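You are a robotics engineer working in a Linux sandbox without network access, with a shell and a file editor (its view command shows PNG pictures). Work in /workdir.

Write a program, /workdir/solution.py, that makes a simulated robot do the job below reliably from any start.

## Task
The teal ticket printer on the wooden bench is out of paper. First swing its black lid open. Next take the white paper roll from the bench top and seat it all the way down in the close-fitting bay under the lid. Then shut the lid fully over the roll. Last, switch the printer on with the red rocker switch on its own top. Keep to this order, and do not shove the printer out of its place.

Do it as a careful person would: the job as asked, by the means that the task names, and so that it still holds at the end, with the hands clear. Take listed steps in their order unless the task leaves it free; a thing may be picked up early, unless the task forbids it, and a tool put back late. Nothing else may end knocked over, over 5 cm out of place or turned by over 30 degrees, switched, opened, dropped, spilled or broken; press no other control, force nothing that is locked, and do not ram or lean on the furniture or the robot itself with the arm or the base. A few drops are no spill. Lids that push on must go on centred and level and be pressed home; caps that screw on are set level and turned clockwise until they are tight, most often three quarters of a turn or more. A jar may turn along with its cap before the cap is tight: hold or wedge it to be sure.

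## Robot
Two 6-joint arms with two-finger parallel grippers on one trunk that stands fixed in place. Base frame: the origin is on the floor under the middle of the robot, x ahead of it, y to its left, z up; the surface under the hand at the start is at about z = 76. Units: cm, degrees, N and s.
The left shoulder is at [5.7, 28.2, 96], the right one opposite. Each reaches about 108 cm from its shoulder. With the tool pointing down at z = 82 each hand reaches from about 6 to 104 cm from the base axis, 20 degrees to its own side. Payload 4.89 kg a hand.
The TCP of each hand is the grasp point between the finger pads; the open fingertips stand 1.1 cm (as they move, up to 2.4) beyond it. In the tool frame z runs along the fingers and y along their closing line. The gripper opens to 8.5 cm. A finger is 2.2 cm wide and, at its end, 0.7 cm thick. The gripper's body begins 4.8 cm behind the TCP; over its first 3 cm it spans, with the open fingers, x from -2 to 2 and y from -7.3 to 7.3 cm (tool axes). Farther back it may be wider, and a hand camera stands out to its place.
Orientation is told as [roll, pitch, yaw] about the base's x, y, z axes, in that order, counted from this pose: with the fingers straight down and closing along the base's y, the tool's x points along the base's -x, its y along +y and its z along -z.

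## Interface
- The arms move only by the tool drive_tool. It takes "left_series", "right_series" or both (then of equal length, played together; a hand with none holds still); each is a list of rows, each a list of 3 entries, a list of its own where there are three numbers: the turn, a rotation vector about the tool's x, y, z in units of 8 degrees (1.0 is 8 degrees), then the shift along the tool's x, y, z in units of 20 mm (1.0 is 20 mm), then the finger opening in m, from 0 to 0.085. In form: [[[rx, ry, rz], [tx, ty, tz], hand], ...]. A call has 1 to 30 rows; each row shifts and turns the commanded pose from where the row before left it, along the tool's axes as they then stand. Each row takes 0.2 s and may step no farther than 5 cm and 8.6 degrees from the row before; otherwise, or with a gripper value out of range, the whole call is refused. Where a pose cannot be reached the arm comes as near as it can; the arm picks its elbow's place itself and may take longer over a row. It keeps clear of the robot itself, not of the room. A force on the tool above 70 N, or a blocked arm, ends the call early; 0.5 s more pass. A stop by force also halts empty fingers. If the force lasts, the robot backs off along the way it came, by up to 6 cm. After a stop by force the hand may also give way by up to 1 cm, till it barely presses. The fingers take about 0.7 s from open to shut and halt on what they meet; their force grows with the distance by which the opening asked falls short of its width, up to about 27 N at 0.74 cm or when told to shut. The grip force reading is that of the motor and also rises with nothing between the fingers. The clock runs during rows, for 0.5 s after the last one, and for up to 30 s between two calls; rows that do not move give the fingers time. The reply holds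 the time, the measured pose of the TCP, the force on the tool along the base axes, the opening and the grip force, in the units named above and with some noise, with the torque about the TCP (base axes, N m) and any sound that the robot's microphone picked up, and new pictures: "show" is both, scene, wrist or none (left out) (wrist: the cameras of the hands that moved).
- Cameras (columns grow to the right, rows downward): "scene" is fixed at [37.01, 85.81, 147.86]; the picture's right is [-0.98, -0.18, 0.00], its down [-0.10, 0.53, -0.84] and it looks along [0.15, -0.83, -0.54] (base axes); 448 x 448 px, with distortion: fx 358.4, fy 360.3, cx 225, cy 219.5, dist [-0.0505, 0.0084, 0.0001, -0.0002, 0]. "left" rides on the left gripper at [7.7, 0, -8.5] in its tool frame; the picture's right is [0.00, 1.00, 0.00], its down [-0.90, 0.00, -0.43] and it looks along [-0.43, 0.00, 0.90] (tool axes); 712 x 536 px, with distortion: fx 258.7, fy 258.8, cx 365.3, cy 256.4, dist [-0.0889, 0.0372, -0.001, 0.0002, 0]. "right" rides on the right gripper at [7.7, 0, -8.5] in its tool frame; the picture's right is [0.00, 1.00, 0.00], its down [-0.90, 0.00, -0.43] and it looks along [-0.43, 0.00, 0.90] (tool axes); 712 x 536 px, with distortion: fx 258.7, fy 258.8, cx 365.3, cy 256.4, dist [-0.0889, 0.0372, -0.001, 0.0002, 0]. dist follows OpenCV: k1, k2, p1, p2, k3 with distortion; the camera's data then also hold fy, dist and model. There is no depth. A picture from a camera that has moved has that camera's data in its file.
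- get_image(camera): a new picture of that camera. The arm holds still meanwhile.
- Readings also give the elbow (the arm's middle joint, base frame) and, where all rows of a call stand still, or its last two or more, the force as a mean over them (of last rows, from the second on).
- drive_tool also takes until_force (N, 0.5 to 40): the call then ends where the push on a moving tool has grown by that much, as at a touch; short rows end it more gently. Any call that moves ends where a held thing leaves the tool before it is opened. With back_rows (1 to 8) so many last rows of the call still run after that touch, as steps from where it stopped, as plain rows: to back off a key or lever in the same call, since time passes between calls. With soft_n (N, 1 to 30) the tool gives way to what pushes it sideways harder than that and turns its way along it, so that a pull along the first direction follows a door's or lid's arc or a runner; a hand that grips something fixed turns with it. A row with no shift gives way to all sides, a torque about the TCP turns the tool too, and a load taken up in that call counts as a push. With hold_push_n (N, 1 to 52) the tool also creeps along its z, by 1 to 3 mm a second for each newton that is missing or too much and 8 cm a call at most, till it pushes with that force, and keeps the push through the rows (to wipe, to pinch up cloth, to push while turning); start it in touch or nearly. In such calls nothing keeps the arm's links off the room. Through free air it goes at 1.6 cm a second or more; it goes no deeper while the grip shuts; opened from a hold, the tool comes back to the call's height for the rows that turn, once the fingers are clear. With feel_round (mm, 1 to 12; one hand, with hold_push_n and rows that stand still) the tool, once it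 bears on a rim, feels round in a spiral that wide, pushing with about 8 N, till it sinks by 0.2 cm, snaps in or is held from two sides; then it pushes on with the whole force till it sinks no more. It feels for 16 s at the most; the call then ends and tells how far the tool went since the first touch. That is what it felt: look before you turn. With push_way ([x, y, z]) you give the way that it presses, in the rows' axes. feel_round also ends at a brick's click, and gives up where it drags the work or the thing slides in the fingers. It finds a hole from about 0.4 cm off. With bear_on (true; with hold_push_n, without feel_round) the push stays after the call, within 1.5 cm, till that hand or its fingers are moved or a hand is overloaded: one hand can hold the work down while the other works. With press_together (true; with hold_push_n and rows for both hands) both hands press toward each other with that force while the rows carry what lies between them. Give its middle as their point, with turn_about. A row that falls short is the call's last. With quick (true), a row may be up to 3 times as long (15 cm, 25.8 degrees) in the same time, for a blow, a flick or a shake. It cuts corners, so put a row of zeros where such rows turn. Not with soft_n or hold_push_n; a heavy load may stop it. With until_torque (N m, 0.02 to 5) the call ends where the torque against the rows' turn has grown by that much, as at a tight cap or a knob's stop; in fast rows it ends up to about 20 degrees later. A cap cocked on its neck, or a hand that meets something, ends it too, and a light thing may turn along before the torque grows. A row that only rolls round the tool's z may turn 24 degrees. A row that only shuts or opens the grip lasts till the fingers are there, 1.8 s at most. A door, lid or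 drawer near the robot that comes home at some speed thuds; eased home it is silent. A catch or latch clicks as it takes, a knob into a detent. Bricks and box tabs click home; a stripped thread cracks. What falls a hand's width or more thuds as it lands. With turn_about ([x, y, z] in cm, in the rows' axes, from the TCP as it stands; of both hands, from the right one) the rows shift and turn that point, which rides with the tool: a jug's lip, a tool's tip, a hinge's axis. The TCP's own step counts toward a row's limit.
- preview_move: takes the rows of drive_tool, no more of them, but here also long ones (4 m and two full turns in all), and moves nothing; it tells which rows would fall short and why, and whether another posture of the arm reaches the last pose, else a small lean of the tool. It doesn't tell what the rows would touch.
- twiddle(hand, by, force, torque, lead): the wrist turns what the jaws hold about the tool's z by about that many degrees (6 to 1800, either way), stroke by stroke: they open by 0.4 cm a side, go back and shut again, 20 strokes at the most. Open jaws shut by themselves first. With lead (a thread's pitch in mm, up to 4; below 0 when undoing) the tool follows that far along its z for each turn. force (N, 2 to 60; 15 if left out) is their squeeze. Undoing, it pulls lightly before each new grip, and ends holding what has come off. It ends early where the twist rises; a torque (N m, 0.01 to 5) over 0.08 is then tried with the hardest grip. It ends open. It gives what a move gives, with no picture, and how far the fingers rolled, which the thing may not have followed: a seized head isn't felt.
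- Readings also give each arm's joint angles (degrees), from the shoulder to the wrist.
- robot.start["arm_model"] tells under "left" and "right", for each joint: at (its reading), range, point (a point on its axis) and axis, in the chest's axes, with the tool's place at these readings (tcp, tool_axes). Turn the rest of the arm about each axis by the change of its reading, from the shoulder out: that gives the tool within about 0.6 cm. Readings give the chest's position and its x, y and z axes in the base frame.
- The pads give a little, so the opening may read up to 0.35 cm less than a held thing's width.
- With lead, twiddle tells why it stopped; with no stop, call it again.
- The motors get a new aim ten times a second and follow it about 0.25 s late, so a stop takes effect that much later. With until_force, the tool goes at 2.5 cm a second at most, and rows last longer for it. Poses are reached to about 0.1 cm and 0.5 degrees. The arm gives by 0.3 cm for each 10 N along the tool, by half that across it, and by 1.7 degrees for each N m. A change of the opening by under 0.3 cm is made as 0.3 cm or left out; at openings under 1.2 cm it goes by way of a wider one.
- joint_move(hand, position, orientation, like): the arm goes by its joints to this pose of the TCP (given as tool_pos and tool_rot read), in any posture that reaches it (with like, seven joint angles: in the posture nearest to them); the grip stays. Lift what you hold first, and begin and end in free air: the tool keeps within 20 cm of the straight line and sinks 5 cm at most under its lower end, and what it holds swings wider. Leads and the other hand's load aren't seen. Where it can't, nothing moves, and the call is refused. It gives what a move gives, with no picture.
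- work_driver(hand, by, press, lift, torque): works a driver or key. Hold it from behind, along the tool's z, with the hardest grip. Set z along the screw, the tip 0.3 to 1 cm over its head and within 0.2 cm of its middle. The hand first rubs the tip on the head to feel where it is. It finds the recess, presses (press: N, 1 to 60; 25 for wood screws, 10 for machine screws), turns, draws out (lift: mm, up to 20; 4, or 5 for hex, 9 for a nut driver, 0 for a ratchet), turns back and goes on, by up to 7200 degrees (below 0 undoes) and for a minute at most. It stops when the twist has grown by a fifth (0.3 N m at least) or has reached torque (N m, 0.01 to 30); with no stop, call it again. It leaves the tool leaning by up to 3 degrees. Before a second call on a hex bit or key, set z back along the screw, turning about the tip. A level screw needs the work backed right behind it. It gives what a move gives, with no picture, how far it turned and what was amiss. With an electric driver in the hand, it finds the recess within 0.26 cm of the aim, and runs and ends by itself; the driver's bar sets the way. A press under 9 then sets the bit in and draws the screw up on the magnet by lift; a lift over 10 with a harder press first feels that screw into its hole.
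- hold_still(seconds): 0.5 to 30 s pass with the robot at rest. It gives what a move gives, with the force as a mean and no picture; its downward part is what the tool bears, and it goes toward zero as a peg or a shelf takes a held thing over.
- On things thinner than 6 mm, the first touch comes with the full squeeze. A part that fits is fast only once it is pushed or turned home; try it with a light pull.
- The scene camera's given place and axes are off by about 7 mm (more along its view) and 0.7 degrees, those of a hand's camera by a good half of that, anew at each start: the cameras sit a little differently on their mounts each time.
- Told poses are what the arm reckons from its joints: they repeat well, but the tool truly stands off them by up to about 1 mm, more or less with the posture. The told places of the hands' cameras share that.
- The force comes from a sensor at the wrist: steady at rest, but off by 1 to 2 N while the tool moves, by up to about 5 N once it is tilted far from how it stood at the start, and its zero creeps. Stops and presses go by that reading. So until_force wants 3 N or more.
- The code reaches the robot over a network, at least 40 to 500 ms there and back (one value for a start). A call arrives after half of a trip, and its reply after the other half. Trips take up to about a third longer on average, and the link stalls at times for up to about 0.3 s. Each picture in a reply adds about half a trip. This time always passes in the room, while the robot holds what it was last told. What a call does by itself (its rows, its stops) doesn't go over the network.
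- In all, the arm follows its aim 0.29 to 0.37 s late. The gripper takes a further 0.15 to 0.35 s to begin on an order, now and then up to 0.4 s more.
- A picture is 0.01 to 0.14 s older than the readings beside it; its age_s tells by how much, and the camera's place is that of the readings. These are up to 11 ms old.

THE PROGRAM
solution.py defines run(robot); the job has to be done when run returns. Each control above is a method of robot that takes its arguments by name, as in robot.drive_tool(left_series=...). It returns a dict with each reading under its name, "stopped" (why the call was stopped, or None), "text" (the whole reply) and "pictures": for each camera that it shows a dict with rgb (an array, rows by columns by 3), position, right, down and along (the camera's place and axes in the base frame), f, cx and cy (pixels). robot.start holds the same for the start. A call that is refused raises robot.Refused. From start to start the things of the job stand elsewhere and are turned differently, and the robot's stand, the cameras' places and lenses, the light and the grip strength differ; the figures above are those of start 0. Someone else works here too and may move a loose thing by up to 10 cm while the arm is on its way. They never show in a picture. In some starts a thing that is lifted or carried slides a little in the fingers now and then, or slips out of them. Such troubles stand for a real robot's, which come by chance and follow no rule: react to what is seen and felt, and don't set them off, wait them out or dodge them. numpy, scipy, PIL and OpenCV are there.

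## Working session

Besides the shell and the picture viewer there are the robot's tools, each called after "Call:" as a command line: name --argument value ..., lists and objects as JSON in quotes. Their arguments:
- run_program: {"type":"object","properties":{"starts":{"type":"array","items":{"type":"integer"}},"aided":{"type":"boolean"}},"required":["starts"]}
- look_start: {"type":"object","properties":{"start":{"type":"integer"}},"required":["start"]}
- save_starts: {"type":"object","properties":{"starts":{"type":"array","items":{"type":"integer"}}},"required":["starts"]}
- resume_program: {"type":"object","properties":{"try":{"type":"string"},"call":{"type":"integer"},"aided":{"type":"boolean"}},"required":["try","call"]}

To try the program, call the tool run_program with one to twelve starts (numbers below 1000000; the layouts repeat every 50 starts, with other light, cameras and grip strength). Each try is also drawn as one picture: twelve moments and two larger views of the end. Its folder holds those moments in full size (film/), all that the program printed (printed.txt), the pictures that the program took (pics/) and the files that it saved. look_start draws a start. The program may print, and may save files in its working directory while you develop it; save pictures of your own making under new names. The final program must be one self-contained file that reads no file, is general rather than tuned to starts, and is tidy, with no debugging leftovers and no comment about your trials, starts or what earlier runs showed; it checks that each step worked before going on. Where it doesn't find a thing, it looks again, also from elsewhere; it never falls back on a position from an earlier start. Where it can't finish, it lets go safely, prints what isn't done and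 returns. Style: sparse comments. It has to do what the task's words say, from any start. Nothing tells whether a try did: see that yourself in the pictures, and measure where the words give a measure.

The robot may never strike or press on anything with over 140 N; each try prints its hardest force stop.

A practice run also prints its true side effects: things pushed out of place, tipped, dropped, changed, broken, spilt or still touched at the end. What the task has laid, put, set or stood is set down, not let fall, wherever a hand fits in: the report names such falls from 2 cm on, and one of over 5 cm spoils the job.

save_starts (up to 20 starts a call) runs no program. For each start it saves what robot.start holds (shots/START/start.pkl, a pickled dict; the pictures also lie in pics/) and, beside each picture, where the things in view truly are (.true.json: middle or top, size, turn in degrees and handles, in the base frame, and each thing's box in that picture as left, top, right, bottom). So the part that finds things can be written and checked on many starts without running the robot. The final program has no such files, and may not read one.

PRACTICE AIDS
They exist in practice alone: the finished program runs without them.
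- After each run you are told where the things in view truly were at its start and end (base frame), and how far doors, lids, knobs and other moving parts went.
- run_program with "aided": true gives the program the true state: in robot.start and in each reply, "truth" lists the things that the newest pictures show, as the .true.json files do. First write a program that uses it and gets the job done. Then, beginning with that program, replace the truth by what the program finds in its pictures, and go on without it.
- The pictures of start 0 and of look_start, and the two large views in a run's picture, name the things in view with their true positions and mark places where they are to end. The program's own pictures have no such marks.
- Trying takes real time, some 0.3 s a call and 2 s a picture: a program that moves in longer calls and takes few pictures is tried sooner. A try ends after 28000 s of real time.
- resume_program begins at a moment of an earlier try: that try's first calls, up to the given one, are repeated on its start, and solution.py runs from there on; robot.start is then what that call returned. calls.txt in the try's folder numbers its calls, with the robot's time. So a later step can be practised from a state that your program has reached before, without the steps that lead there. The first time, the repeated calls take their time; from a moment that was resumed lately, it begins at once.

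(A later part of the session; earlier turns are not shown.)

```bash
cd /workdir && cat src/roll.py && cat src/harness.py && cat mk.sh hk.sh
```

```text
def circle(radius, z, angles):
    """Points and tangents on a circle round the z axis."""
    c, s = np.cos(angles), np.sin(angles)
    return np.c_[radius * c, radius * s, 0 * c + z], np.c_[-s, c, 0 * c]


class Roll:
    """Its frame: origin in the middle, z along the core."""

    RADIUS, HALF, CORE = 3.2, 3.4, 1.25
    STANDING = [2, 2, 0.1, 0.01, 0.01, 0.01]
    LYING = [2, 2, 0.1, 0.01, 0.01, 15]
    LOOSE = [1, 1, 1, 6, 6, 0.01]

    def __init__(self, centre, axes=np.eye(3)):
        self.centre, self.axes = np.array(centre, float), axes

    @property
    def upright(self):
        return abs(self.axes[2, 2]) > 0.7

    @property
    def floor(self):
        return self.centre[2] - (self.HALF if self.upright else self.RADIUS)

    @classmethod
    def outline(cls, eye, margin=0.0):
        radius, end = cls.RADIUS + margin, np.sign(eye[2]) * (cls.HALF + margin)
        around = np.linspace(0, 2 * np.pi, 40, endpoint=False)
        bearing, away = np.arctan2(eye[1], eye[0]), np.hypot(eye[0], eye[1])
        span = np.arccos(min(1, radius / away))
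        near = np.cos(around - bearing) > np.cos(span)
        parts = [circle(radius, -end, around[near])]
        if span > 0.3:
            for z in np.linspace(-2.8, 2.8, 8):
                parts.append((circle(radius, z, bearing + np.array([-span, span]))[0], np.array([Z, Z])))
        if margin or abs(eye[2]) < cls.HALF:
            parts.append(circle(radius, end, around[near == (abs(eye[2]) < cls.HALF)]))
        else:
            parts += [circle(radius, end, around), circle(cls.CORE, end, around[::2])]
        return tuple(np.vstack(part) for part in zip(*parts))

    def fitted(self, view, spread, reaches=(12, 7, 4, 3)):
        """The roll moved onto the picture's edges, and the share of its outline that was met."""
        def place(params):
            return self.centre + params[:3], turn(params[3:], 1) @ self.axes

        def outline(view, params):
            centre, axes = place(params)
            return self.outline((view.eye - centre) @ axes)

        params, (share,) = fit_outline([view], outline, place, np.zeros(6), np.zeros(6), spread, reaches)
        return Roll(*place(params)), share

    def likeness(self, view):
        """Up to 1 where the picture has a dark core in a white end and no white round the outline."""
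        def sample(points):
            points = self.centre + points @ self.axes.T
            colours = view.colours(points) + 4
            return colours.min(1), np.ptp(colours, axis=1) / colours.max(1), view.shows(points)

        eye = (view.eye - self.centre) @ self.axes
        if eye[2] - self.HALF < 0.15 * np.linalg.norm(eye):
            return 0
        around = np.linspace(0, 2 * np.pi, 16, endpoint=False)
        core, _, core_shown = sample(circle(0.6, self.HALF, around[::2])[0])
        ring, tint, shown = sample(np.vstack([circle(r, self.HALF, around)[0] for r in (1.9, 2.6)]))
        white = np.median(ring)
        end = np.mean(shown & (tint < 0.27) & (ring > 0.75 * white)) * np.mean(core_shown & (core < 0.72 * white))
        if end < 0.6 or white < 70:
            return 0
        outside, tint, _ = sample(self.outline(eye, 0.6)[0])
        apart = np.mean((outside < 0.75 * white) | (tint > 0.27))
        if self.upright:
            return end * apart
        facing = np.arctan2(eye[1], eye[0]) + np.array([-0.6, 0, 0.6])
        side, tint, _ = sample(np.vstack([circle(self.RADIUS, z, facing)[0] for z in (-2.4, 0, 2.4)]))
        return end * apart * np.mean((side > 0.8 * white) & (tint < 0.27)) ** 2


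def dark_spots(view):
    """Pixel centres and areas of compact patches that are darker than all around them."""
    level, spots = view.rgb.min(-1), {}
    for limit in range(50, 230, 15):
        _, _, stats, centres = cv2.connectedComponentsWithStats(np.uint8(level < limit))
        for (_, _, width, height, area), centre in zip(stats[1:], centres[1:]):
            if 8 < area < 5000 and area > 0.4 * width * height:
                spots[tuple(np.round(centre / 3))] = centre, area
    return spots.values()


def spot_roll(view, floor, plausible, lying=False):
    """Looks for the roll on a level surface by its core; plausible(centre) says where it may be."""
    poses = [turn(Z, heading) @ turn(Y, 90) for heading in range(0, 360, 15)] if lying else [np.eye(3)]
    guesses = []
    for pixel, area in dark_spots(view):
        end = view.on_level(pixel, floor + (Roll.RADIUS if lying else 2 * Roll.HALF))
        if plausible(end) and 0.4 < area * (np.linalg.norm(end - view.eye) / view.focal[0]) ** 2 < 16:
            rolls = [Roll(end - Roll.HALF * axes[:, 2], axes) for axes in poses]
            guesses += [(roll.likeness(view), roll) for roll in rolls]
    best = 0, None
    for likeness, guess in sorted(guesses, key=lambda guess: -guess[0])[:5]:
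        if likeness > 0.3:
            roll, share = guess.fitted(view, Roll.LYING if lying else Roll.STANDING)
            best = max(best, (share * np.sqrt(roll.likeness(view)), roll), key=lambda pair: pair[0])
    return best


# ---- practice-only fault injection ----
import os
SCEN = os.environ.get('X') or 'SCENARIOS'
rng = np.random.default_rng()
scen = rng.choice(SCEN.split(',')); dbg('SCEN', scen); state = dict(n=0, done=False)
_carry = Job.carry
def carry(s, *path, step):
    h = s.hand; k = state['n']; state['n'] += 1
    if not state['done'] and scen in ('drop1', 'drop2') and k == int(scen[-1]):
        state['done'] = True
        rows = h.rows(path, step, 7.5); cut = int(len(rows) * rng.uniform(.15, .9)); dbg('DROP at', cut, len(rows))
        h.send(rows[:cut] + [[r[0], r[1], .072] for r in rows[cut:cut + 3]]); h.jaws(0); h.aim = h.pose
        return False
    if not state['done'] and scen == 'lay' and k == 1:
        state['done'] = True
        hd = rng.uniform(-150, 0); p = np.array([rng.uniform(38, 58), s.printer.origin[1] + rng.uniform(-25, -5), 88])
        h.go((p, tool(hd, 25))); h.go((p, tool(hd, -65))); s.set_down(); h.jaws(8.5); h.go((h.pos + 14 * Z, h.axes), (h.pos + 20 * Z, tool(hd, 25))); h.jaws(0)
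        dbg('LAID', hd, p); return False
    return _carry(s, *path, step=step)
Job.carry = carry
if scen.startswith('move'):
    a = rng.uniform(0, 6.28); D = np.array([np.cos(a), np.sin(a), 0]) * rng.uniform(2, 10); dbg('MOVE', D)
    _find = Job.find_roll; _fit2 = Roll.fitted; state['fake'] = int(scen[-1])
    def find_roll(s, views):
        r = _find(s, views)
        if not state['done']:
            state['done'] = True; v = s.look((np.array([45, 10, 110.]), tool(-80, 20))); r = s.see_roll(v) or r; r.centre += D
        return r
    def fitted(s, *a):
        if sys._getframe(1).f_code.co_name != 'pick_roll': return _fit2(s, *a)
        state['fake'] -= 1
        r = (s, 1.0) if state['fake'] >= 0 else _fit2(s, *a); dbg('= fit', _show(r)); return r
    Job.find_roll = find_roll; Roll.fitted = fitted
cd /workdir; cat src/core.py src/vision.py src/roll.py src/job.py > lib.py
if [ "$1" = final ]; then cp lib.py solution.py; else cat lib.py src/debug.py $1 > solution.py; fi
cd /workdir; sed "s/SCENARIOS/$1/" src/harness.py > /tmp/h.py; sh mk.sh /tmp/h.py
```

```bash
cd /workdir && cat src/vision.py src/debug.py data.py mont.py t_ly.py; for s in 77 80 105; do echo == $s; tail -n 45 runs/020_start$s/dbg.txt | cut -c1-220; ls runs/020_start$s/pics | tr '\n' ' '; done
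```

```text
def unit(vectors):
    return vectors / np.maximum(np.linalg.norm(vectors, axis=-1, keepdims=True), 1e-9)


def grid(xs, ys, z):
    return np.array([(x, y, z) for x in xs for y in ys], float)


def balanced(rgb):
    """Takes out the camera's colour cast, going by the bench's wood: the warmest of what fills a picture."""
    pixels = rgb[::4, ::4].reshape(-1, 3) + 4
    pixels = pixels[pixels[:, 1] > 0.5 * np.percentile(pixels[:, 1], 80)]
    warmth = pixels[:, 0] / pixels[:, 2]
    low, high = np.percentile(warmth, (75, 95))
    wood = np.median(pixels[(warmth >= low) & (warmth <= high)], 0)
    return rgb * np.float32(np.clip(wood[1] / wood * [1.2, 1, 0.74], 0.75, 1.3))


class View:
    """A picture and its camera. `jaws` is the opening of the hand that carries the camera, if any."""

    def __init__(self, picture, jaws=None, mount=np.zeros(6)):
        self.rgb = balanced(cv2.GaussianBlur(np.float32(picture['rgb']), (0, 0), 0.7))
        self.jaws = jaws
        self.told = np.array(picture['position']), np.array([picture[k] for k in ('right', 'down', 'along')]).T
        self.focal = np.array([picture['f'], picture.get('fy', picture['f'])])
        self.centre = np.array([picture['cx'], picture['cy']])
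        self.dist = picture.get('dist', [0] * 5)
        self.remount(mount)

    def remount(self, mount):
        """Corrects the told place by a shift and a turn in the camera's own axes."""
        pos, axes = self.told
        self.eye, self.axes = pos + axes @ mount[:3], axes @ turn(mount[3:], 1)

    def flatten(self, points):
        local = (points - self.eye) @ self.axes
        return local[..., :2] / np.maximum(local[..., 2:], 0.01)

    def distort(self, xy):
        k1, k2, p1, p2, k3 = self.dist
        x, y = np.moveaxis(np.clip(xy, -2.2, 2.2), -1, 0)
        r2 = np.minimum(x * x + y * y, 4.5)
        gain = 1 + r2 * (k1 + r2 * (k2 + r2 * k3))
        return np.stack([x * gain + 2 * p1 * x * y + p2 * (r2 + 2 * x * x),
                         y * gain + 2 * p2 * x * y + p1 * (r2 + 2 * y * y)], -1)

    def project(self, points):
        return self.distort(self.flatten(points)) * self.focal + self.centre

    def on_level(self, pixel, z):
        seen = xy = (np.asarray(pixel) - self.centre) / self.focal
        for _ in range(12):
            xy = xy + seen - self.distort(xy)
        ray = self.axes @ [*xy, 1]
        return self.eye + ray * (z - self.eye[2]) / min(ray[2], -1e-3)

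    def shows(self, points):
        pixels = self.project(points)
        inside = ((pixels > 3) & (pixels < np.array(self.rgb.shape[1::-1]) - 4)).all(-1)
        if self.jaws is None:
            return inside
        x, y = np.moveaxis(self.flatten(points), -1, 0)
        return inside & ~((y > 0.08 + 0.008 * self.jaws) & ((abs(x) > 0.042 * self.jaws) | (y > 0.65)))

    def sample(self, pixels):
        flat = np.float32(pixels).reshape(len(pixels), -1, 2)
        colours = cv2.remap(self.rgb, flat, None, cv2.INTER_LINEAR, borderMode=cv2.BORDER_REPLICATE)
        return colours.reshape(*pixels.shape[:-1], 3)

    def colours(self, points):
        return self.sample(self.project(points))

    def edges(self, points, tangents, reach):
        """For each point of an outline: the image normal, the nearby edge's pixel and its strength."""
        pixels = self.project(points)
        along = unit(self.project(points + 0.05 * tangents) - pixels)
        normal = along[:, ::-1] * [1, -1]
        steps = np.arange(-reach - 1, reach + 1.1, 0.5)
        line = pixels[:, None] + steps[:, None] * normal[:, None]
        profile = np.sqrt(sum(self.sample(line + k * along[:, None]) for k in (-2, 0, 2)) / 3)
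        slope = np.linalg.norm(profile[:, 4:] - profile[:, :-4], axis=-1)
        peak = np.pad((slope[:, 1:-1] >= slope[:, 2:]) & (slope[:, 1:-1] >= slope[:, :-2]), ((0, 0), (1, 1)))
        rating = peak * np.sqrt(slope) * np.exp(-(steps[2:-2] / reach) ** 2)
        best, rows = rating.argmax(1), np.arange(len(points))
        return normal, line[rows, best + 2], (slope * peak)[rows, best]


def fit_outline(views, outline, place, start, prior, spread, reaches):
    """Fits parameters so that a model's outline lies on the pictures' edges.

    outline(view, params) gives the visible points and tangents in the model's frame, place(params) that
    frame's origin and axes. Returns the parameters and, for each view, the share of its outline that was met.
    """
    params = np.array(start, float)
    for reach in reaches:
        origin, axes = place(params)
        found = []
        for view in views:
            points, tangents = outline(view, params)
            keep = view.shows(origin + points @ axes.T)
            if keep.sum() < 20:
                return params, [0.0] * len(views)
            points, tangents = points[keep], tangents[keep]
            normal, pixels, strength = view.edges(origin + points @ axes.T, tangents @ axes.T, reach)
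            found.append((view, points, normal, pixels, strength > 0.5))

        def misses(params):
            origin, axes = place(params)
            return [np.where(clear, ((view.project(origin + points @ axes.T) - pixels) * normal).sum(1), 99)
                    for view, points, normal, pixels, clear in found]

        for _ in range(4):
            miss = np.concatenate(misses(params))
            slopes = np.array([np.concatenate(misses(params + 0.01 * e)) - miss for e in np.eye(len(params))]) / 0.01
            weighted = slopes * 0.2 / (1 + (miss / (0.3 * reach)) ** 2) ** 2
            stiffness = 1 / np.square(spread)
            params = params - np.linalg.solve(weighted @ slopes.T + np.diag(stiffness),
                                              weighted @ miss + stiffness * (params - prior))
    return params, [float(np.mean(abs(miss) < 2)) for miss in misses(params)]


def box_edges(box, eye, top=False):
    """Points and tangents on a box's silhouette as seen from eye, with `top` on all of its top's rim too."""
    box = np.array(box, float)
    facing = np.array([eye < box[0], eye > box[1]])
    points, tangents = [], []
    for axis, i, j in itertools.product(range(3), (0, 1), (0, 1)):
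        a, b = (axis + 1) % 3, (axis + 2) % 3
        low, high = box[:, axis]
        line = np.zeros((max(3, int((high - low) / 0.6)), 3))
        line[:, a], line[:, b] = box[i, a], box[j, b]
        line[:, axis] = np.linspace(low + 0.35, high - 0.35, len(line))
        if top and axis < 2:
            wanted = line[0, 2] == box[1, 2]
        else:
            wanted = facing[i, a] != facing[j, b]
        if wanted:
            points += list(line)
            tangents += [np.eye(3)[axis]] * len(line)
    return np.reshape(points, (-1, 3)), np.reshape(tangents, (-1, 3))


def behind(box, eye, points):
    sight = np.where(abs(points - eye) < 1e-6, 1e-6, points - eye)
    cuts = (np.array(box)[:, None] - eye) / sight
    enter, leave = cuts.min(0).max(1), cuts.max(0).min(1)
    return (enter < leave - 0.003) & (enter < 0.99) & (leave > 0)


class Printer:
    """Its frame: origin on the middle of the lid's hinge, x toward the back, y to the left, z up."""

    HINGE_HEIGHT = 9.4
    BODY = [(-18, -6.8, -9.4), (0, 6.8, -0.6)]
    LID = [(-12.03, -6.72, -0.5), (0, 6.72, 0.47)]
    BAY = [(-12.03, -4.24, -8.2), (-1.12, 4.24, -0.6)]
    ROCKER = [(-16.33, 3.25, -0.6), (-14.07, 4.78, 0)]

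    def __init__(self, origin, yaw):
        self.origin, self.yaw = np.array(origin, float), float(yaw)

    @property
    def axes(self):
        return turn(Z, self.yaw)

    def at(self, *point, lid=0):
        return self.origin + self.axes @ turn(Y, lid) @ point

    def local(self, point):
        return (point - self.origin) @ self.axes

    def lid_outline(self, eye, angle):
        swing = turn(Y, angle)
        points, tangents = (part @ swing.T for part in box_edges(self.LID, eye @ swing))
        keep = ~behind(self.BODY, eye, points)
        return points[keep], tangents[keep]

    def outline(self, view, angle):
        eye, swing = self.local(view.eye), turn(Y, angle)
        parts = [box_edges(self.BODY, eye, top=True), box_edges(self.ROCKER, eye)]
        if angle > 45:
            parts.append(box_edges(self.BAY, eye, top=True))
        points, tangents = (np.vstack(part) for part in zip(*parts))
        keep = ~behind(self.BODY, eye, points) & ~behind(self.LID, eye @ swing, points @ swing)
        if angle > 0:
            return points[keep], tangents[keep]
        keep &= points[:, 0] < self.LID[0][0]
        lid_points, lid_tangents = self.lid_outline(eye, 0)
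        return np.vstack([points[keep], lid_points]), np.vstack([tangents[keep], lid_tangents])

    def survey(self, views, height_doubt):
        """Fits the shut printer and the camera's mount to views from several sides."""
        def place(params):
            self.origin, self.yaw = params[:3], params[3]
            for view in views:
                view.remount(params[4:])
            return self.origin, self.axes

        start = np.r_[self.origin, self.yaw, np.zeros(6)]
        params, shares = fit_outline(views, lambda view, _: self.outline(view, 0), place, start, start,
                                     [3, 3, height_doubt, 10] + [0.3] * 6, (16, 12, 8, 5, 3, 3))
        return params[4:], min(shares)

    def track(self, view, angle):
        """Refits its place on the bench; keeps the old one where the picture doesn't bear the new one out."""
        def place(params):
            return np.r_[params[:2], self.origin[2]], turn(Z, params[2])

        start = np.r_[self.origin[:2], self.yaw]
        params, (share,) = fit_outline([view], lambda view, _: self.outline(view, angle), place, start, start,
                                       [1, 1, 4], (14, 8, 5, 3))
        if share > 0.55:
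            self.origin, self.yaw = place(params)[0], params[2]
        return share

    def lid_angle(self, view):
        """The angle at which the lid's face is dark up to its rim and no farther."""
        eye = self.local(view.eye)

        def rating(angle):
            points, tangents = (part @ self.axes.T for part in self.lid_outline(eye, angle))
            keep = view.shows(points + self.origin)
            if keep.sum() < 12:
                return 0
            points, tangents = points[keep] + self.origin, tangents[keep]
            pixels = view.project(points)
            normal = unit(view.project(points + 0.05 * tangents) - pixels)[:, ::-1] * [1, -1]
            inward = view.project(points + 0.02 * (self.at(-6, 0, 0, lid=angle) - points)) - pixels
            normal *= np.sign((normal * inward).sum(1, keepdims=True))
            inner, outer = (view.sample(pixels + k * normal).max(1) + 5 for k in (4, -4))
            return np.clip(np.log(outer / inner), -0.5, 0.5).sum() / (len(points) + 8)

        ratings = [rating(angle) for angle in range(102)]
        return int(np.argmax(ratings)), max(ratings)


def spot_printer(view, bench, angle=0):
    """Looks for a red rocker on a teal deck beside a black lid. Returns a rating up to 1 and the printer."""
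    deck = np.vstack([grid((-17.1, -15, -13), (-5.6, -0.6, 1.8, 5.8), -0.6), grid((-17.1, -13), (-3, 4), -0.6)])
    lid = grid((-10.5, -8, -5, -2), (-5.2, -2, 2, 5.2), 0.5) @ turn(Y, -angle)
    rocker = np.mean(Printer.ROCKER, 0)
    red, green, blue = np.moveaxis(view.rgb + 4, -1, 0)
    _, _, stats, centres = cv2.connectedComponentsWithStats(np.uint8((red > 1.6 * green) & (red > 1.5 * blue)
                                                                     & (green < 1.35 * blue) & (red > 60)))
    best = 0, None
    for area, centre in zip(stats[1:, 4], centres[1:]):
        spot = view.on_level(centre, bench + Printer.HINGE_HEIGHT + rocker[2])
        size = area * (np.linalg.norm(spot - view.eye) / view.focal[0]) ** 2
        if area < 4 or not 0.3 < size < 9 or np.linalg.norm(spot[:2]) > 130:
            continue
        yaws = np.arange(-180, 180, 2)
        points = spot + np.array([(np.vstack([deck, lid]) - rocker) @ turn(Z, -yaw) for yaw in yaws])
        r, g, b = np.moveaxis(view.colours(points) + 4, -1, 0)
        tint, shown, n = (g - r) / (g + r), view.shows(points), len(deck)
        teal = (shown & (tint > 0.05) & (b < 1.45 * g))[:, :n]
        black = (shown & (abs(tint) < 0.06))[:, n:] & (g[:, n:] < 0.85 * np.median(g[:, :n], 1, keepdims=True))
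        ratings = teal.mean(1) * black.mean(1)
        if ratings.max() > best[0]:
            yaw = np.angle(ratings ** 4 @ np.exp(1j * np.radians(yaws)), deg=True)
            best = ratings.max(), Printer(spot - turn(Z, yaw) @ rocker, yaw)
    return best


# ---- practice-only logging ----
import pickle, sys, traceback, time
_F = open('dbg.txt', 'w'); LOG = []; TR = {}
np.set_printoptions(precision=2, suppress=True, linewidth=200)
def dbg(*a): print(*a, file=_F, flush=True)
def _chain():
    f, names = sys._getframe(2), []
    while f and len(names) < 6:
        if f.f_code.co_name not in ('wrapped', 'go', 'travel', 'follow', 'nudge', 'run', '_run', 'look', 'carry', 'send', 'send2'): names.append(f.f_code.co_name)
        if f.f_code.co_name == 'run': break
        f = f.f_back
    return '<'.join(names[:2])
_send = Arm.send
def send(s, rows, **o):
    ok = _send(s, rows, **o); r = s.reply; n = s.side
    ex = [l for l in r['text'].split('\n') if not l.startswith(('left_', 'right_', 'chest', 't:', 'left joints', 'right joints', 'stopped in row'))]
    st = (r['stopped'] or '')
    st = 'TOUCH' if 'changed by as much' in st else st
    dbg(f"  {n[0]} {r['t']} {_chain()} p={r[n+'_tool_pos']} F={r[n+'_wrist_force']} w={r[n+'_grip_width']} e={(s.pos-s.aim[0]).round(2)} {o.get('until_force','')} {st}", ex or '')
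    return ok
Arm.send = send
def picture(s):
    r = s.robot.get_image(camera=s.side); p = r['pictures'][s.side]
    T = {t['name']: t for t in r.get('truth') or []}
    LOG.append(dict(tag=_chain(), pic={k: v for k, v in p.items() if k != 'rgb'}, truth=T, pos=s.pos, axes=s.axes, width=s.width))
    dbg('PIC', len(LOG) - 1, _chain(), {k: (t['centre'], t.get('now', t.get('tilt'))) for k, t in T.items() if k in ('printer lid', 'ticket roll', 'printer switch')})
    return p
Arm.picture = picture
def _show(x):
    if isinstance(x, tuple): return '(' + ', '.join(_show(y) for y in x) + ')'
    if isinstance(x, Roll): return f'Roll{x.centre}{x.axes[:, 2]}'
    if isinstance(x, Printer): return f'Printer{x.origin} {x.yaw:.2f}'
    if isinstance(x, View): return 'view'
    if isinstance(x, (float, np.floating)): return f'{x:.2f}'
    return str(x)
def _wrap(fn, self_too=False):
    def wrapped(*a, **k):
        r = fn(*a, **k); dbg('=', fn.__name__, a[0].lid if fn.__name__ == 'inspect' else _show(r), _show(a[0]) if self_too else ''); return r
    return wrapped
for _n in ('touch', 'press', 'pull_catch', 'inspect', 'pick_roll', 'held_roll', 'fetch_roll', 'seat_roll', 'set_down', 'find_roll', 'is_seated', 'measure_printer', 'open_lid', 'load_roll', 'shut_lid', 'switch_on'):
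    if hasattr(Job, _n): setattr(Job, _n, _wrap(getattr(Job, _n)))
< truncated 38 characters >(Printer, _n, _wrap(getattr(Printer, _n), True))
_fitted = Roll.fitted
def fitted(s, *a):
    r = _fitted(s, *a)
    if sys._getframe(1).f_code.co_name == 'pick_roll': dbg('= fit', _show(r))
    return r
Roll.fitted = fitted
spot_roll = _wrap(spot_roll); spot_printer = _wrap(spot_printer)
_run = run
def run(robot):
    try: _run(robot)
    except Exception: dbg(traceback.format_exc()); raise
    finally: pickle.dump(LOG, open('log.pkl', 'wb'))
import pickle,glob,json,numpy as np,cv2,os
def load_run(d):
    L=pickle.load(open(d+'/log.pkl','rb'))
    pics=[(f,json.load(open(f))) for f in sorted(glob.glob(d+'/pics/*_left.json')) if '/000_' not in f]
    k=0
    for e in L:
        while np.abs(np.array(pics[k][1]['position'])-e['pic']['position']).max()>.02: k+=1
        e['file']=pics[k][0][:-5]+'.png';k+=1
        e['pic']['rgb']=cv2.imread(e['file'])[...,::-1].copy()
    return L
def runs(pat='runs/013_*'): return sorted(glob.glob(pat),key=lambda d:int(d.split('start')[1]))
def get(L,tag): return [e for e in L if e['tag']==tag][-1]
if __name__=='__main__':
    import sys
    from mont import mont
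    mont([get(load_run(d),sys.argv[1])['file'] for d in runs()],'v/m.png',4,.65)
import sys,cv2,numpy as np
def mont(files,out,cols,scale=1):
    ims=[cv2.imread(f) if isinstance(f,str) else f for f in files]
    ims=[cv2.resize(i,None,fx=scale,fy=scale,interpolation=cv2.INTER_AREA if scale<1 else cv2.INTER_CUBIC) for i in ims]
    h=max(i.shape[0] for i in ims);w=max(i.shape[1] for i in ims)
    rows=(len(ims)+cols-1)//cols
    M=np.zeros((rows*h,cols*w,3),np.uint8)
    for k,i in enumerate(ims):
        M[k//cols*h:k//cols*h+i.shape[0],k%cols*w:k%cols*w+i.shape[1]]=i
    cv2.imwrite(out,M)
if __name__=='__main__':
    mont(sys.argv[4:],sys.argv[1],int(sys.argv[2]),float(sys.argv[3]))
from lib import *
from data import *
import pickle,json,glob,time
from mont import mont
ims=[]
def test(v,c,name):
    r,ro=spot_roll(v,76,lambda p:5<p[0]<115 and abs(p[1])<80 and np.linalg.norm(p[:2]-c[:2])>9,True)
    if r>.35:
        im=np.uint8(v.rgb[...,::-1]).copy()
        for q in v.project(ro.centre+ro.outline((v.eye-ro.centre)@ro.axes)[0]@ro.axes.T): cv2.circle(im,tuple(int(x) for x in q),1,(0,255,0),-1)
        x,y=(v.project(ro.centre)+60).astype(int);im=np.pad(im,((60,60),(60,60),(0,0)))[y-60:y+60,x-60:x+60].copy()
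        cv2.putText(im,f'{name} {r:.2f}',(2,12),0,.4,(0,0,255));ims.append(im)
for s in range(40):
    st=pickle.load(open(f'shots/{s}/start.pkl','rb'))
    T={t['name']:t for f in glob.glob(f'shots/{s}/pics/*.true.json') for t in json.load(open(f))['things']}
    for k,p in st['pictures'].items(): test(View(p,None if k=='scene' else 8.5),np.array(T['ticket roll']['centre']),f'{s}{k[0]}')
for d in runs('runs/015_*'):
    L=load_run(d);c=np.array([e['truth']['ticket roll']['centre'] for e in L if 'ticket roll' in e['truth']][0])
    for i,e in enumerate(L):
        if e['tag'].startswith(('measure','views','inspect<open')): test(View(e['pic'],e['width']),c,f'{d[14:]}#{i}')
print(len(ims))
if ims: mont(ims[:24],'v/m.png',8,1.4)
== 77
= survey ([ 0.17  0.05 -0.47 -0.03  0.12 -0.1 ], 0.88) Printer[99.69 11.21 85.35] 15.13
= measure_printer True 
  l 20.4 straddle_tab<open_lid p=[87.93, 8.07, 91.81] F=[0.1, -0.6, -0.2] w=6.03 e=[-0.02  0.04  0.03]   
  l 22.6 straddle_tab<open_lid p=[88.7, 8.21, 88.94] F=[-0.3, -0.8, 0.2] w=6.03 e=[ 0.01 -0.02  0.05] 6  
  r 27.7 hold_printer<open_lid p=[78.48, -0.48, 94.77] F=[2.2, 1.8, 0.4] w=0.0 e=[-0.03 -0.03  0.01]   
  r 30.2 hold_printer<open_lid p=[83.24, 6.26, 87.96] F=[2.6, 1.8, 0.4] w=0.0 e=[ 0.05 -0.01 -0.06]   
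  r 32.0 feel<hold_printer p=[83.21, 6.3, 87.09] F=[3.3, 2.6, 0.8] w=0.0 e=[0. 0. 0.] 4 TOUCH 
  r 33.8 hold_printer<open_lid p=[83.16, 6.26, 87.05] F=[1.8, 1.9, 24.3] w=0.0 e=[-0.05 -0.04 -0.04]   
  l 35.9 jaws<grip_tab p=[88.63, 8.19, 88.89] F=[-1.6, -1.4, -0.2] w=4.0 e=[-0.06 -0.04  0.  ]   
  l 36.9 pull_catch<open_lid p=[88.63, 8.19, 88.91] F=[-1.4, -3.3, -3.3] w=4.0 e=[-0.1  -0.05 -0.18]   
  l 37.8 pull_catch<open_lid p=[88.64, 8.19, 88.92] F=[-1.6, -3.3, -5.4] w=4.0 e=[-0.12 -0.06 -0.37]   
  l 38.8 pull_catch<open_lid p=[88.76, 8.23, 89.66] F=[-3.9, -2.4, 0.8] w=4.0 e=[-0.04 -0.03  0.17]   
= pull_catch 3 
  l 45.1 swing_lid<open_lid p=[102.3, 11.9, 98.4] F=[-3.9, -2.1, 1.8] w=4.0 e=[-0.15 -0.05  0.34]   
  l 47.5 jaws<leave_tab p=[102.44, 11.94, 98.19] F=[0.2, 0.1, 2.7] w=6.03 e=[-0.01 -0.01  0.13]   
  l 50.7 leave_tab<open_lid p=[98.41, 10.72, 102.35] F=[0.0, -0.6, 0.2] w=6.08 e=[ 0.06 -0.09 -0.08]   
  r 52.0 release_printer<open_lid p=[83.19, 6.31, 90.68] F=[3.3, 1.8, 0.6] w=0.0 e=[-0.02  0.01 -1.41]   
  r 55.7 release_printer<open_lid p=[54.99, -14.97, 119.94] F=[2.9, 1.8, 2.1] w=0.0 e=[-0.01  0.03 -0.06]   
  l 57.8 inspect<open_lid p=[85.31, 7.29, 103.38] F=[0.4, -0.8, 0.0] w=8.53 e=[ 0.1  -0.    0.03]   
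PIC 3 inspect<open_lid {'printer lid': ([100.7, 11.5, 91.5], 98.1), 'ticket roll': ([39.1, -29.7, 79.4], 0), 'printer switch': ([84.1, 11.1, 85.0], 9.0)}
= track 1.00 Printer[99.68 11.26 85.35] 15.19
= inspect 97 
  r 61.5 open_lid p=[47.96, -12.19, 156.04] F=[2.8, 1.8, 2.4] w=0.0 e=[-0.04 -0.19  0.04]   
= open_lid None 
  l 66.3 load_roll p=[85.2, 7.26, 98.35] F=[0.5, -0.2, -0.7] w=8.53 e=[-0.01 -0.07  0.  ]   
= spot_roll (0.94, Roll[ 38.46 -28.89  79.35][-0.  0.  1.]) 
= find_roll Roll[ 38.46 -28.89  79.35][-0.  0.  1.] 
  l 71.4 pick_roll<load_roll p=[35.12, -21.64, 98.64] F=[0.6, -0.3, -0.8] w=8.53 e=[-0.05  0.06  0.08]   
PIC 4 pick_roll<load_roll {'printer lid': ([100.7, 11.5, 91.5], 98.1), 'ticket roll': ([39.1, -29.7, 79.4], 0), 'printer switch': ([84.1, 11.1, 85.0], 9.0)}
= fit (Roll[ 39.02 -29.64  79.34][-0.  0.  1.], 1.00)
  l 77.6 pick_roll<load_roll p=[37.87, -27.07, 87.71] F=[0.0, -0.5, -0.5] w=8.53 e=[ 0.03 -0.01  0.03] 5  
PIC 5 pick_roll<load_roll {'printer lid': ([100.7, 11.5, 91.5], 98.1), 'ticket roll': ([39.1, -29.7, 79.4], 0), 'printer switch': ([84.1, 11.1, 85.0], 9.0)}
= fit (Roll[ 39.1  -29.71  79.4 ][-0. -0.  1.], 1.00)
  l 81.0 pick_roll<load_roll p=[39.06, -29.46, 82.34] F=[-0.4, -0.3, -0.5] w=8.53 e=[ 0.08 -0.02  0.04] 5  
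PIC 6 pick_roll<load_roll {'printer lid': ([100.7, 11.5, 91.5], 98.1), 'ticket roll': ([39.1, -29.7, 79.4], 0), 'printer switch': ([84.1, 11.1, 85.0], 9.0)}
= fit (Roll[ 39.12 -29.72  79.5 ][-0.  0.  1.], 0.96)
  l 83.3 jaws<grip_roll p=[39.05, -29.45, 82.36] F=[-0.4, 0.0, -0.4] w=6.24 e=[ 0.07 -0.01  0.06]   
= pick_roll True 
  l 85.4 fetch_roll<load_roll p=[39.16, -29.46, 85.92] F=[-0.5, -0.7, -2.8] w=6.24 e=[ 0.11 -0.01  0.06]   
  l 88.3 fetch_roll<load_roll p=[54.16, -4.16, 87.98] F=[-0.6, -1.1, -2.6] w=6.24 e=[-0.06  0.05 -0.02]   
  l 92.3 feel<set_down p=[54.24, -4.25, 82.37] F=[0.1, -1.4, -0.7] w=6.24 e=[0. 0. 0.] 5 TOUCH 
  l 94.2 jaws<set_down p=[54.24, -4.25, 82.37] F=[-0.3, -0.7, -0.3] w=6.96 e=[0. 0. 0.]   
= set_down None 
  l 96.0 jaws<let_go p=[54.15, -4.29, 82.39] F=[0.2, -0.9, -0.5] w=7.56 e=[-0.09 -0.04  0.02]   
  l 100.9 feel<let_go p=[54.11, -4.21, 92.35] F=[-0.2, -1.1, -1.2] w=7.56 e=[-0.04  0.08 -0.04] 10  
000_left.json 000_left.png 000_right.json 000_right.png 000_scene.json 000_scene.png 004_left.json 004_left.png 008_left.json 008_left.png 011_left.json 011_left.png 048_left.json 048_left.png 063_left.json 063_left.png 066_left.json 066_left.png 068_left.json 068_left.png == 80
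= track 1.00 Printer[94.73 21.16 85.4 ] 14.97
= inspect 98 
= is_seated False 
  l 120.0 load_roll p=[80.25, 17.21, 98.39] F=[-0.1, -0.2, 0.0] w=8.48 e=[ 0.01 -0.07 -0.01]   
= spot_roll (0, None) 
= spot_roll (0, None) 
= spot_roll (0, None) 
= spot_roll (0, None) 
= spot_roll (0, None) 
= spot_roll (0, None) 
  r 122.6 views_around<find_roll p=[48.01, -12.07, 155.98] F=[-0.2, 1.1, 0.1] w=0.0 e=[ 0.01 -0.07 -0.02]   
= spot_roll (0, None) 
= spot_roll (0, None) 
= spot_roll (0, None) 
  l 126.7 views_around<find_roll p=[49.97, 19.91, 109.91] F=[0.7, -0.5, 0.7] w=8.48 e=[-0.03 -0.09 -0.09]   
PIC 10 views_around<find_roll {'printer lid': ([95.8, 21.5, 91.5], 99.1), 'ticket roll': ([40.2, 6.5, 79.2], 91), 'printer switch': ([79.1, 21.1, 85.0], 9.0)}
= spot_roll (0, None) 
= spot_roll (0, None) 
= spot_roll (0, None) 
  l 131.1 views_around<find_roll p=[45.03, 9.98, 110.0] F=[0.4, 0.2, -0.1] w=8.48 e=[ 0.03 -0.02 -0.  ]   
PIC 11 views_around<find_roll {'printer lid': ([95.8, 21.5, 91.5], 99.1), 'ticket roll': ([40.2, 6.5, 79.2], 91), 'printer switch': ([79.1, 21.1, 85.0], 9.0)}
= spot_roll (0, None) 
= spot_roll (0, None) 
= spot_roll (0, None) 
  l 135.3 views_around<find_roll p=[70.02, 14.92, 111.95] F=[0.6, -0.7, 0.9] w=8.48 e=[ 0.02 -0.08 -0.05]   
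PIC 12 views_around<find_roll {'printer lid': ([95.8, 21.5, 91.5], 99.1), 'ticket roll': ([40.2, 6.5, 79.2], 91), 'printer switch': ([79.1, 21.1, 85.0], 9.0)}
= spot_roll (0, None) 
= spot_roll (0, None) 
= spot_roll (0, None) 
  l 139.9 views_around<find_roll p=[41.79, -17.87, 111.95] F=[0.6, -0.3, 0.6] w=8.48 e=[-0.21  0.13 -0.05]   
PIC 13 views_around<find_roll {'printer lid': ([95.8, 21.5, 91.5], 99.1), 'ticket roll': ([40.2, 6.5, 79.2], 91), 'printer switch': ([79.1, 21.1, 85.0], 9.0)}
= spot_roll (0, None) 
= spot_roll (0, None) 
= spot_roll (0, None) 
  l 143.4 views_around<find_roll p=[70.01, -12.03, 112.05] F=[0.9, -0.8, 0.5] w=8.48 e=[ 0.01 -0.03  0.05]   
PIC 14 views_around<find_roll {'printer lid': ([95.8, 21.5, 91.5], 99.1), 'ticket roll': ([40.2, 6.5, 79.2], 91), 'printer switch': ([79.1, 21.1, 85.0], 9.0)}
= spot_roll (0, None) 
= spot_roll (0, None) 
= spot_roll (0, None) 
  l 148.3 views_around<find_roll p=[44.98, 34.99, 110.05] F=[0.3, -0.1, 0.5] w=8.48 e=[-0.02 -0.01  0.05]   
PIC 15 views_around<find_roll {'printer lid': ([95.8, 21.5, 91.5], 99.1), 'ticket roll': ([40.2, 6.5, 79.2], 91), 'printer switch': ([79.1, 21.1, 85.0], 9.0)}
= spot_roll (0.35, Roll[65.84 77.59 79.41][ 0. -0.  1.]) 
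= spot_roll (0, None) 
= spot_roll (0, None) 
  l 150.6 jaws<let_go p=[44.99, 34.98, 110.06] F=[0.5, 0.0, 0.8] w=8.48 e=[ 0.01 -0.01  0.01]   
000_left.json 000_left.png 000_right.json 000_right.png 000_scene.json 000_scene.png 004_left.json 004_left.png 008_left.json 008_left.png 011_left.json 011_left.png 049_left.json 049_left.png 064_left.json 064_left.png 075_left.json 075_left.png 078_left.json 078_left.png 080_left.json 080_left.png 101_left.json 101_left.png 105_left.json 105_left.png 111_scene.json 111_scene.png 115_left.json 115_left.png 120_left.json 120_left.png 124_left.json 124_left.png 129_left.json 129_left.png 133_left.json 133_left.png 138_left.json 138_left.png == 105
  l 27.3 straddle_tab<open_lid p=[83.88, 8.09, 88.89] F=[1.2, -0.7, 1.1] w=5.97 e=[ 0.09 -0.09 -0.  ] 6  
  r 32.3 hold_printer<open_lid p=[73.47, -0.48, 94.71] F=[-1.9, -1.0, -1.7] w=0.0 e=[-0.08 -0.03 -0.06]   
  r 34.6 hold_printer<open_lid p=[78.36, 6.31, 88.06] F=[-2.0, -0.9, -1.7] w=0.0 e=[0.09 0.06 0.03]   
  r 36.4 feel<hold_printer p=[78.23, 6.24, 87.08] F=[-1.1, -0.5, -0.7] w=0.0 e=[0. 0. 0.] 4 TOUCH 
  r 38.1 hold_printer<open_lid p=[78.19, 6.21, 87.04] F=[-6.2, -2.4, 24.7] w=0.0 e=[-0.04 -0.03 -0.04]   
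  l 40.2 jaws<grip_tab p=[83.82, 8.23, 88.94] F=[-0.2, 3.8, 2.0] w=4.02 e=[0.03 0.05 0.05]   
  l 41.1 pull_catch<open_lid p=[83.82, 8.23, 88.94] F=[1.9, 2.1, -1.3] w=4.02 e=[ 0.    0.04 -0.16]   
  l 42.0 pull_catch<open_lid p=[83.82, 8.23, 88.96] F=[-0.3, 2.0, -6.0] w=4.02 e=[-0.03  0.03 -0.34]   
  l 42.9 pull_catch<open_lid p=[83.83, 8.23, 88.98] F=[-0.7, 1.6, -10.4] w=4.02 e=[-0.06  0.02 -0.52]   
  l 43.8 pull_catch<open_lid p=[83.95, 8.25, 89.83] F=[-1.0, 5.1, -0.4] w=4.02 e=[0.02 0.03 0.13]   
= pull_catch 4 
  l 50.0 swing_lid<open_lid p=[97.44, 11.79, 98.37] F=[-0.3, 1.4, 5.1] w=4.02 e=[-0.12 -0.03  0.3 ]   
  l 53.2 jaws<leave_tab p=[97.52, 11.78, 98.32] F=[3.3, -0.8, 2.6] w=6.08 e=[-0.04 -0.04  0.25]   
  l 55.3 leave_tab<open_lid p=[93.54, 10.62, 102.5] F=[3.7, -0.9, 1.6] w=6.08 e=[ 0.12 -0.08 -0.06]   
  r 56.6 release_printer<open_lid p=[78.27, 6.21, 90.55] F=[-1.9, -1.2, -2.0] w=0.0 e=[ 0.04 -0.03 -1.53]   
  r 60.2 release_printer<open_lid p=[55.11, -15.07, 120.04] F=[-1.4, -1.5, -0.5] w=0.0 e=[ 0.11 -0.07  0.04]   
  l 62.2 inspect<open_lid p=[80.32, 7.34, 103.3] F=[1.8, -0.6, 0.9] w=8.5 e=[ 0.02  0.08 -0.06]   
PIC 4 inspect<open_lid {'printer lid': ([95.8, 11.4, 91.5], 98.9), 'ticket roll': ([31.5, -12.8, 79.4], 0), 'printer switch': ([79.1, 11.1, 85.0], 9.0)}
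= track 1.00 Printer[94.76 11.09 85.36] 14.75
= inspect 99 
  r 65.6 open_lid p=[47.97, -12.02, 156.01] F=[-1.2, -1.3, -0.7] w=0.0 e=[-0.03 -0.02  0.01]   
= open_lid None 
  l 70.2 load_roll p=[80.2, 7.24, 98.42] F=[0.0, 1.2, -0.1] w=8.5 e=[-0.05 -0.03  0.06]   
= spot_roll (0.95, Roll[ 32.37 -13.22  79.36][-0.  0.  1.]) 
= find_roll Roll[ 32.37 -13.22  79.36][-0.  0.  1.] 
  l 74.7 pick_roll<load_roll p=[28.95, -5.98, 98.6] F=[0.8, 1.0, 0.2] w=8.5 e=[-0.02  0.1   0.03]   
PIC 5 pick_roll<load_roll {'printer lid': ([95.8, 11.4, 91.5], 98.9), 'ticket roll': ([31.5, -12.8, 79.4], 0), 'printer switch': ([79.1, 11.1, 85.0], 9.0)}
= fit (Roll[ 31.53 -12.92  79.36][-0.  0.  1.], 1.00)
  l 80.3 pick_roll<load_roll p=[30.45, -10.35, 87.81] F=[0.3, 1.4, 0.7] w=8.5 e=[ 0.12 -0.    0.11] 5  
PIC 6 pick_roll<load_roll {'printer lid': ([95.8, 11.4, 91.5], 98.9), 'ticket roll': ([31.5, -12.8, 79.4], 0), 'printer switch': ([79.1, 11.1, 85.0], 9.0)}
= fit (Roll[ 31.54 -12.89  79.42][-0.  0.  1.], 1.00)
  l 83.6 pick_roll<load_roll p=[31.58, -12.55, 82.45] F=[0.4, 1.0, 1.0] w=8.5 e=[0.16 0.07 0.13] 5  
PIC 7 pick_roll<load_roll {'printer lid': ([95.8, 11.4, 91.5], 98.9), 'ticket roll': ([31.5, -12.8, 79.4], 0), 'printer switch': ([79.1, 11.1, 85.0], 9.0)}
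= fit (Roll[ 31.54 -12.87  79.52][-0.  0.  1.], 0.98)
  l 85.8 jaws<grip_roll p=[31.57, -12.55, 82.49] F=[0.1, 1.2, 1.1] w=6.24 e=[0.15 0.07 0.17]   
= pick_roll True 
  l 87.7 fetch_roll<load_roll p=[31.63, -12.47, 86.13] F=[0.5, 1.5, -1.3] w=6.24 e=[0.06 0.08 0.14]   
  l 89.9 fetch_roll<load_roll p=[48.75, -7.78, 88.08] F=[0.0, 1.5, -1.5] w=6.24 e=[ 0.   -0.03  0.08]   
  l 93.4 fetch_roll<load_roll p=[48.73, -7.77, 87.95] F=[0.8, -2.9, -3.5] w=6.24 e=[-0.02 -0.02 -0.05]   
  l 98.9 feel<set_down p=[48.78, -7.71, 79.36] F=[1.3, -3.8, -1.3] w=6.24 e=[0. 0. 0.] 5 TOUCH 
  l 100.8 jaws<set_down p=[48.78, -7.71, 79.36] F=[1.0, -3.3, -1.4] w=6.86 e=[0. 0. 0.]   
= set_down None 
  l 102.7 jaws<fetch_roll p=[48.78, -7.71, 79.36] F=[1.0, -2.8, -1.8] w=8.46 e=[0. 0. 0.]   
  l 104.2 jaws<let_go p=[48.78, -7.71, 79.36] F=[0.9, -3.2, -1.5] w=8.46 e=[0. 0. 0.]   
  l 109.0 feel<let_go p=[48.62, -7.62, 89.23] F=[1.0, -3.2, -2.2] w=8.46 e=[-0.16  0.09 -0.13] 10  
000_left.json 000_left.png 000_right.json 000_right.png 000_scene.json 000_scene.png 003_scene.json 003_scene.png 007_left.json 007_left.png 012_left.json 012_left.png 015_left.json 015_left.png 019_left.json 019_left.png 056_left.json 056_left.png 070_left.json 070_left.png 073_left.json 073_left.png 075_left.json 075_left.png 
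```

```bash
cd /workdir && d=runs/020_start80/pics && python mont.py v/m.png 3 0.75 $d/101_left.png $d/105_left.png $d/111_scene.png $d/115_left.png $d/120_left.png $d/129_left.png && grep -n LAID runs/020_start80/dbg.txt
```

```text
69:LAID -125.48402400286794 [38.39  4.1  88.  ]
```

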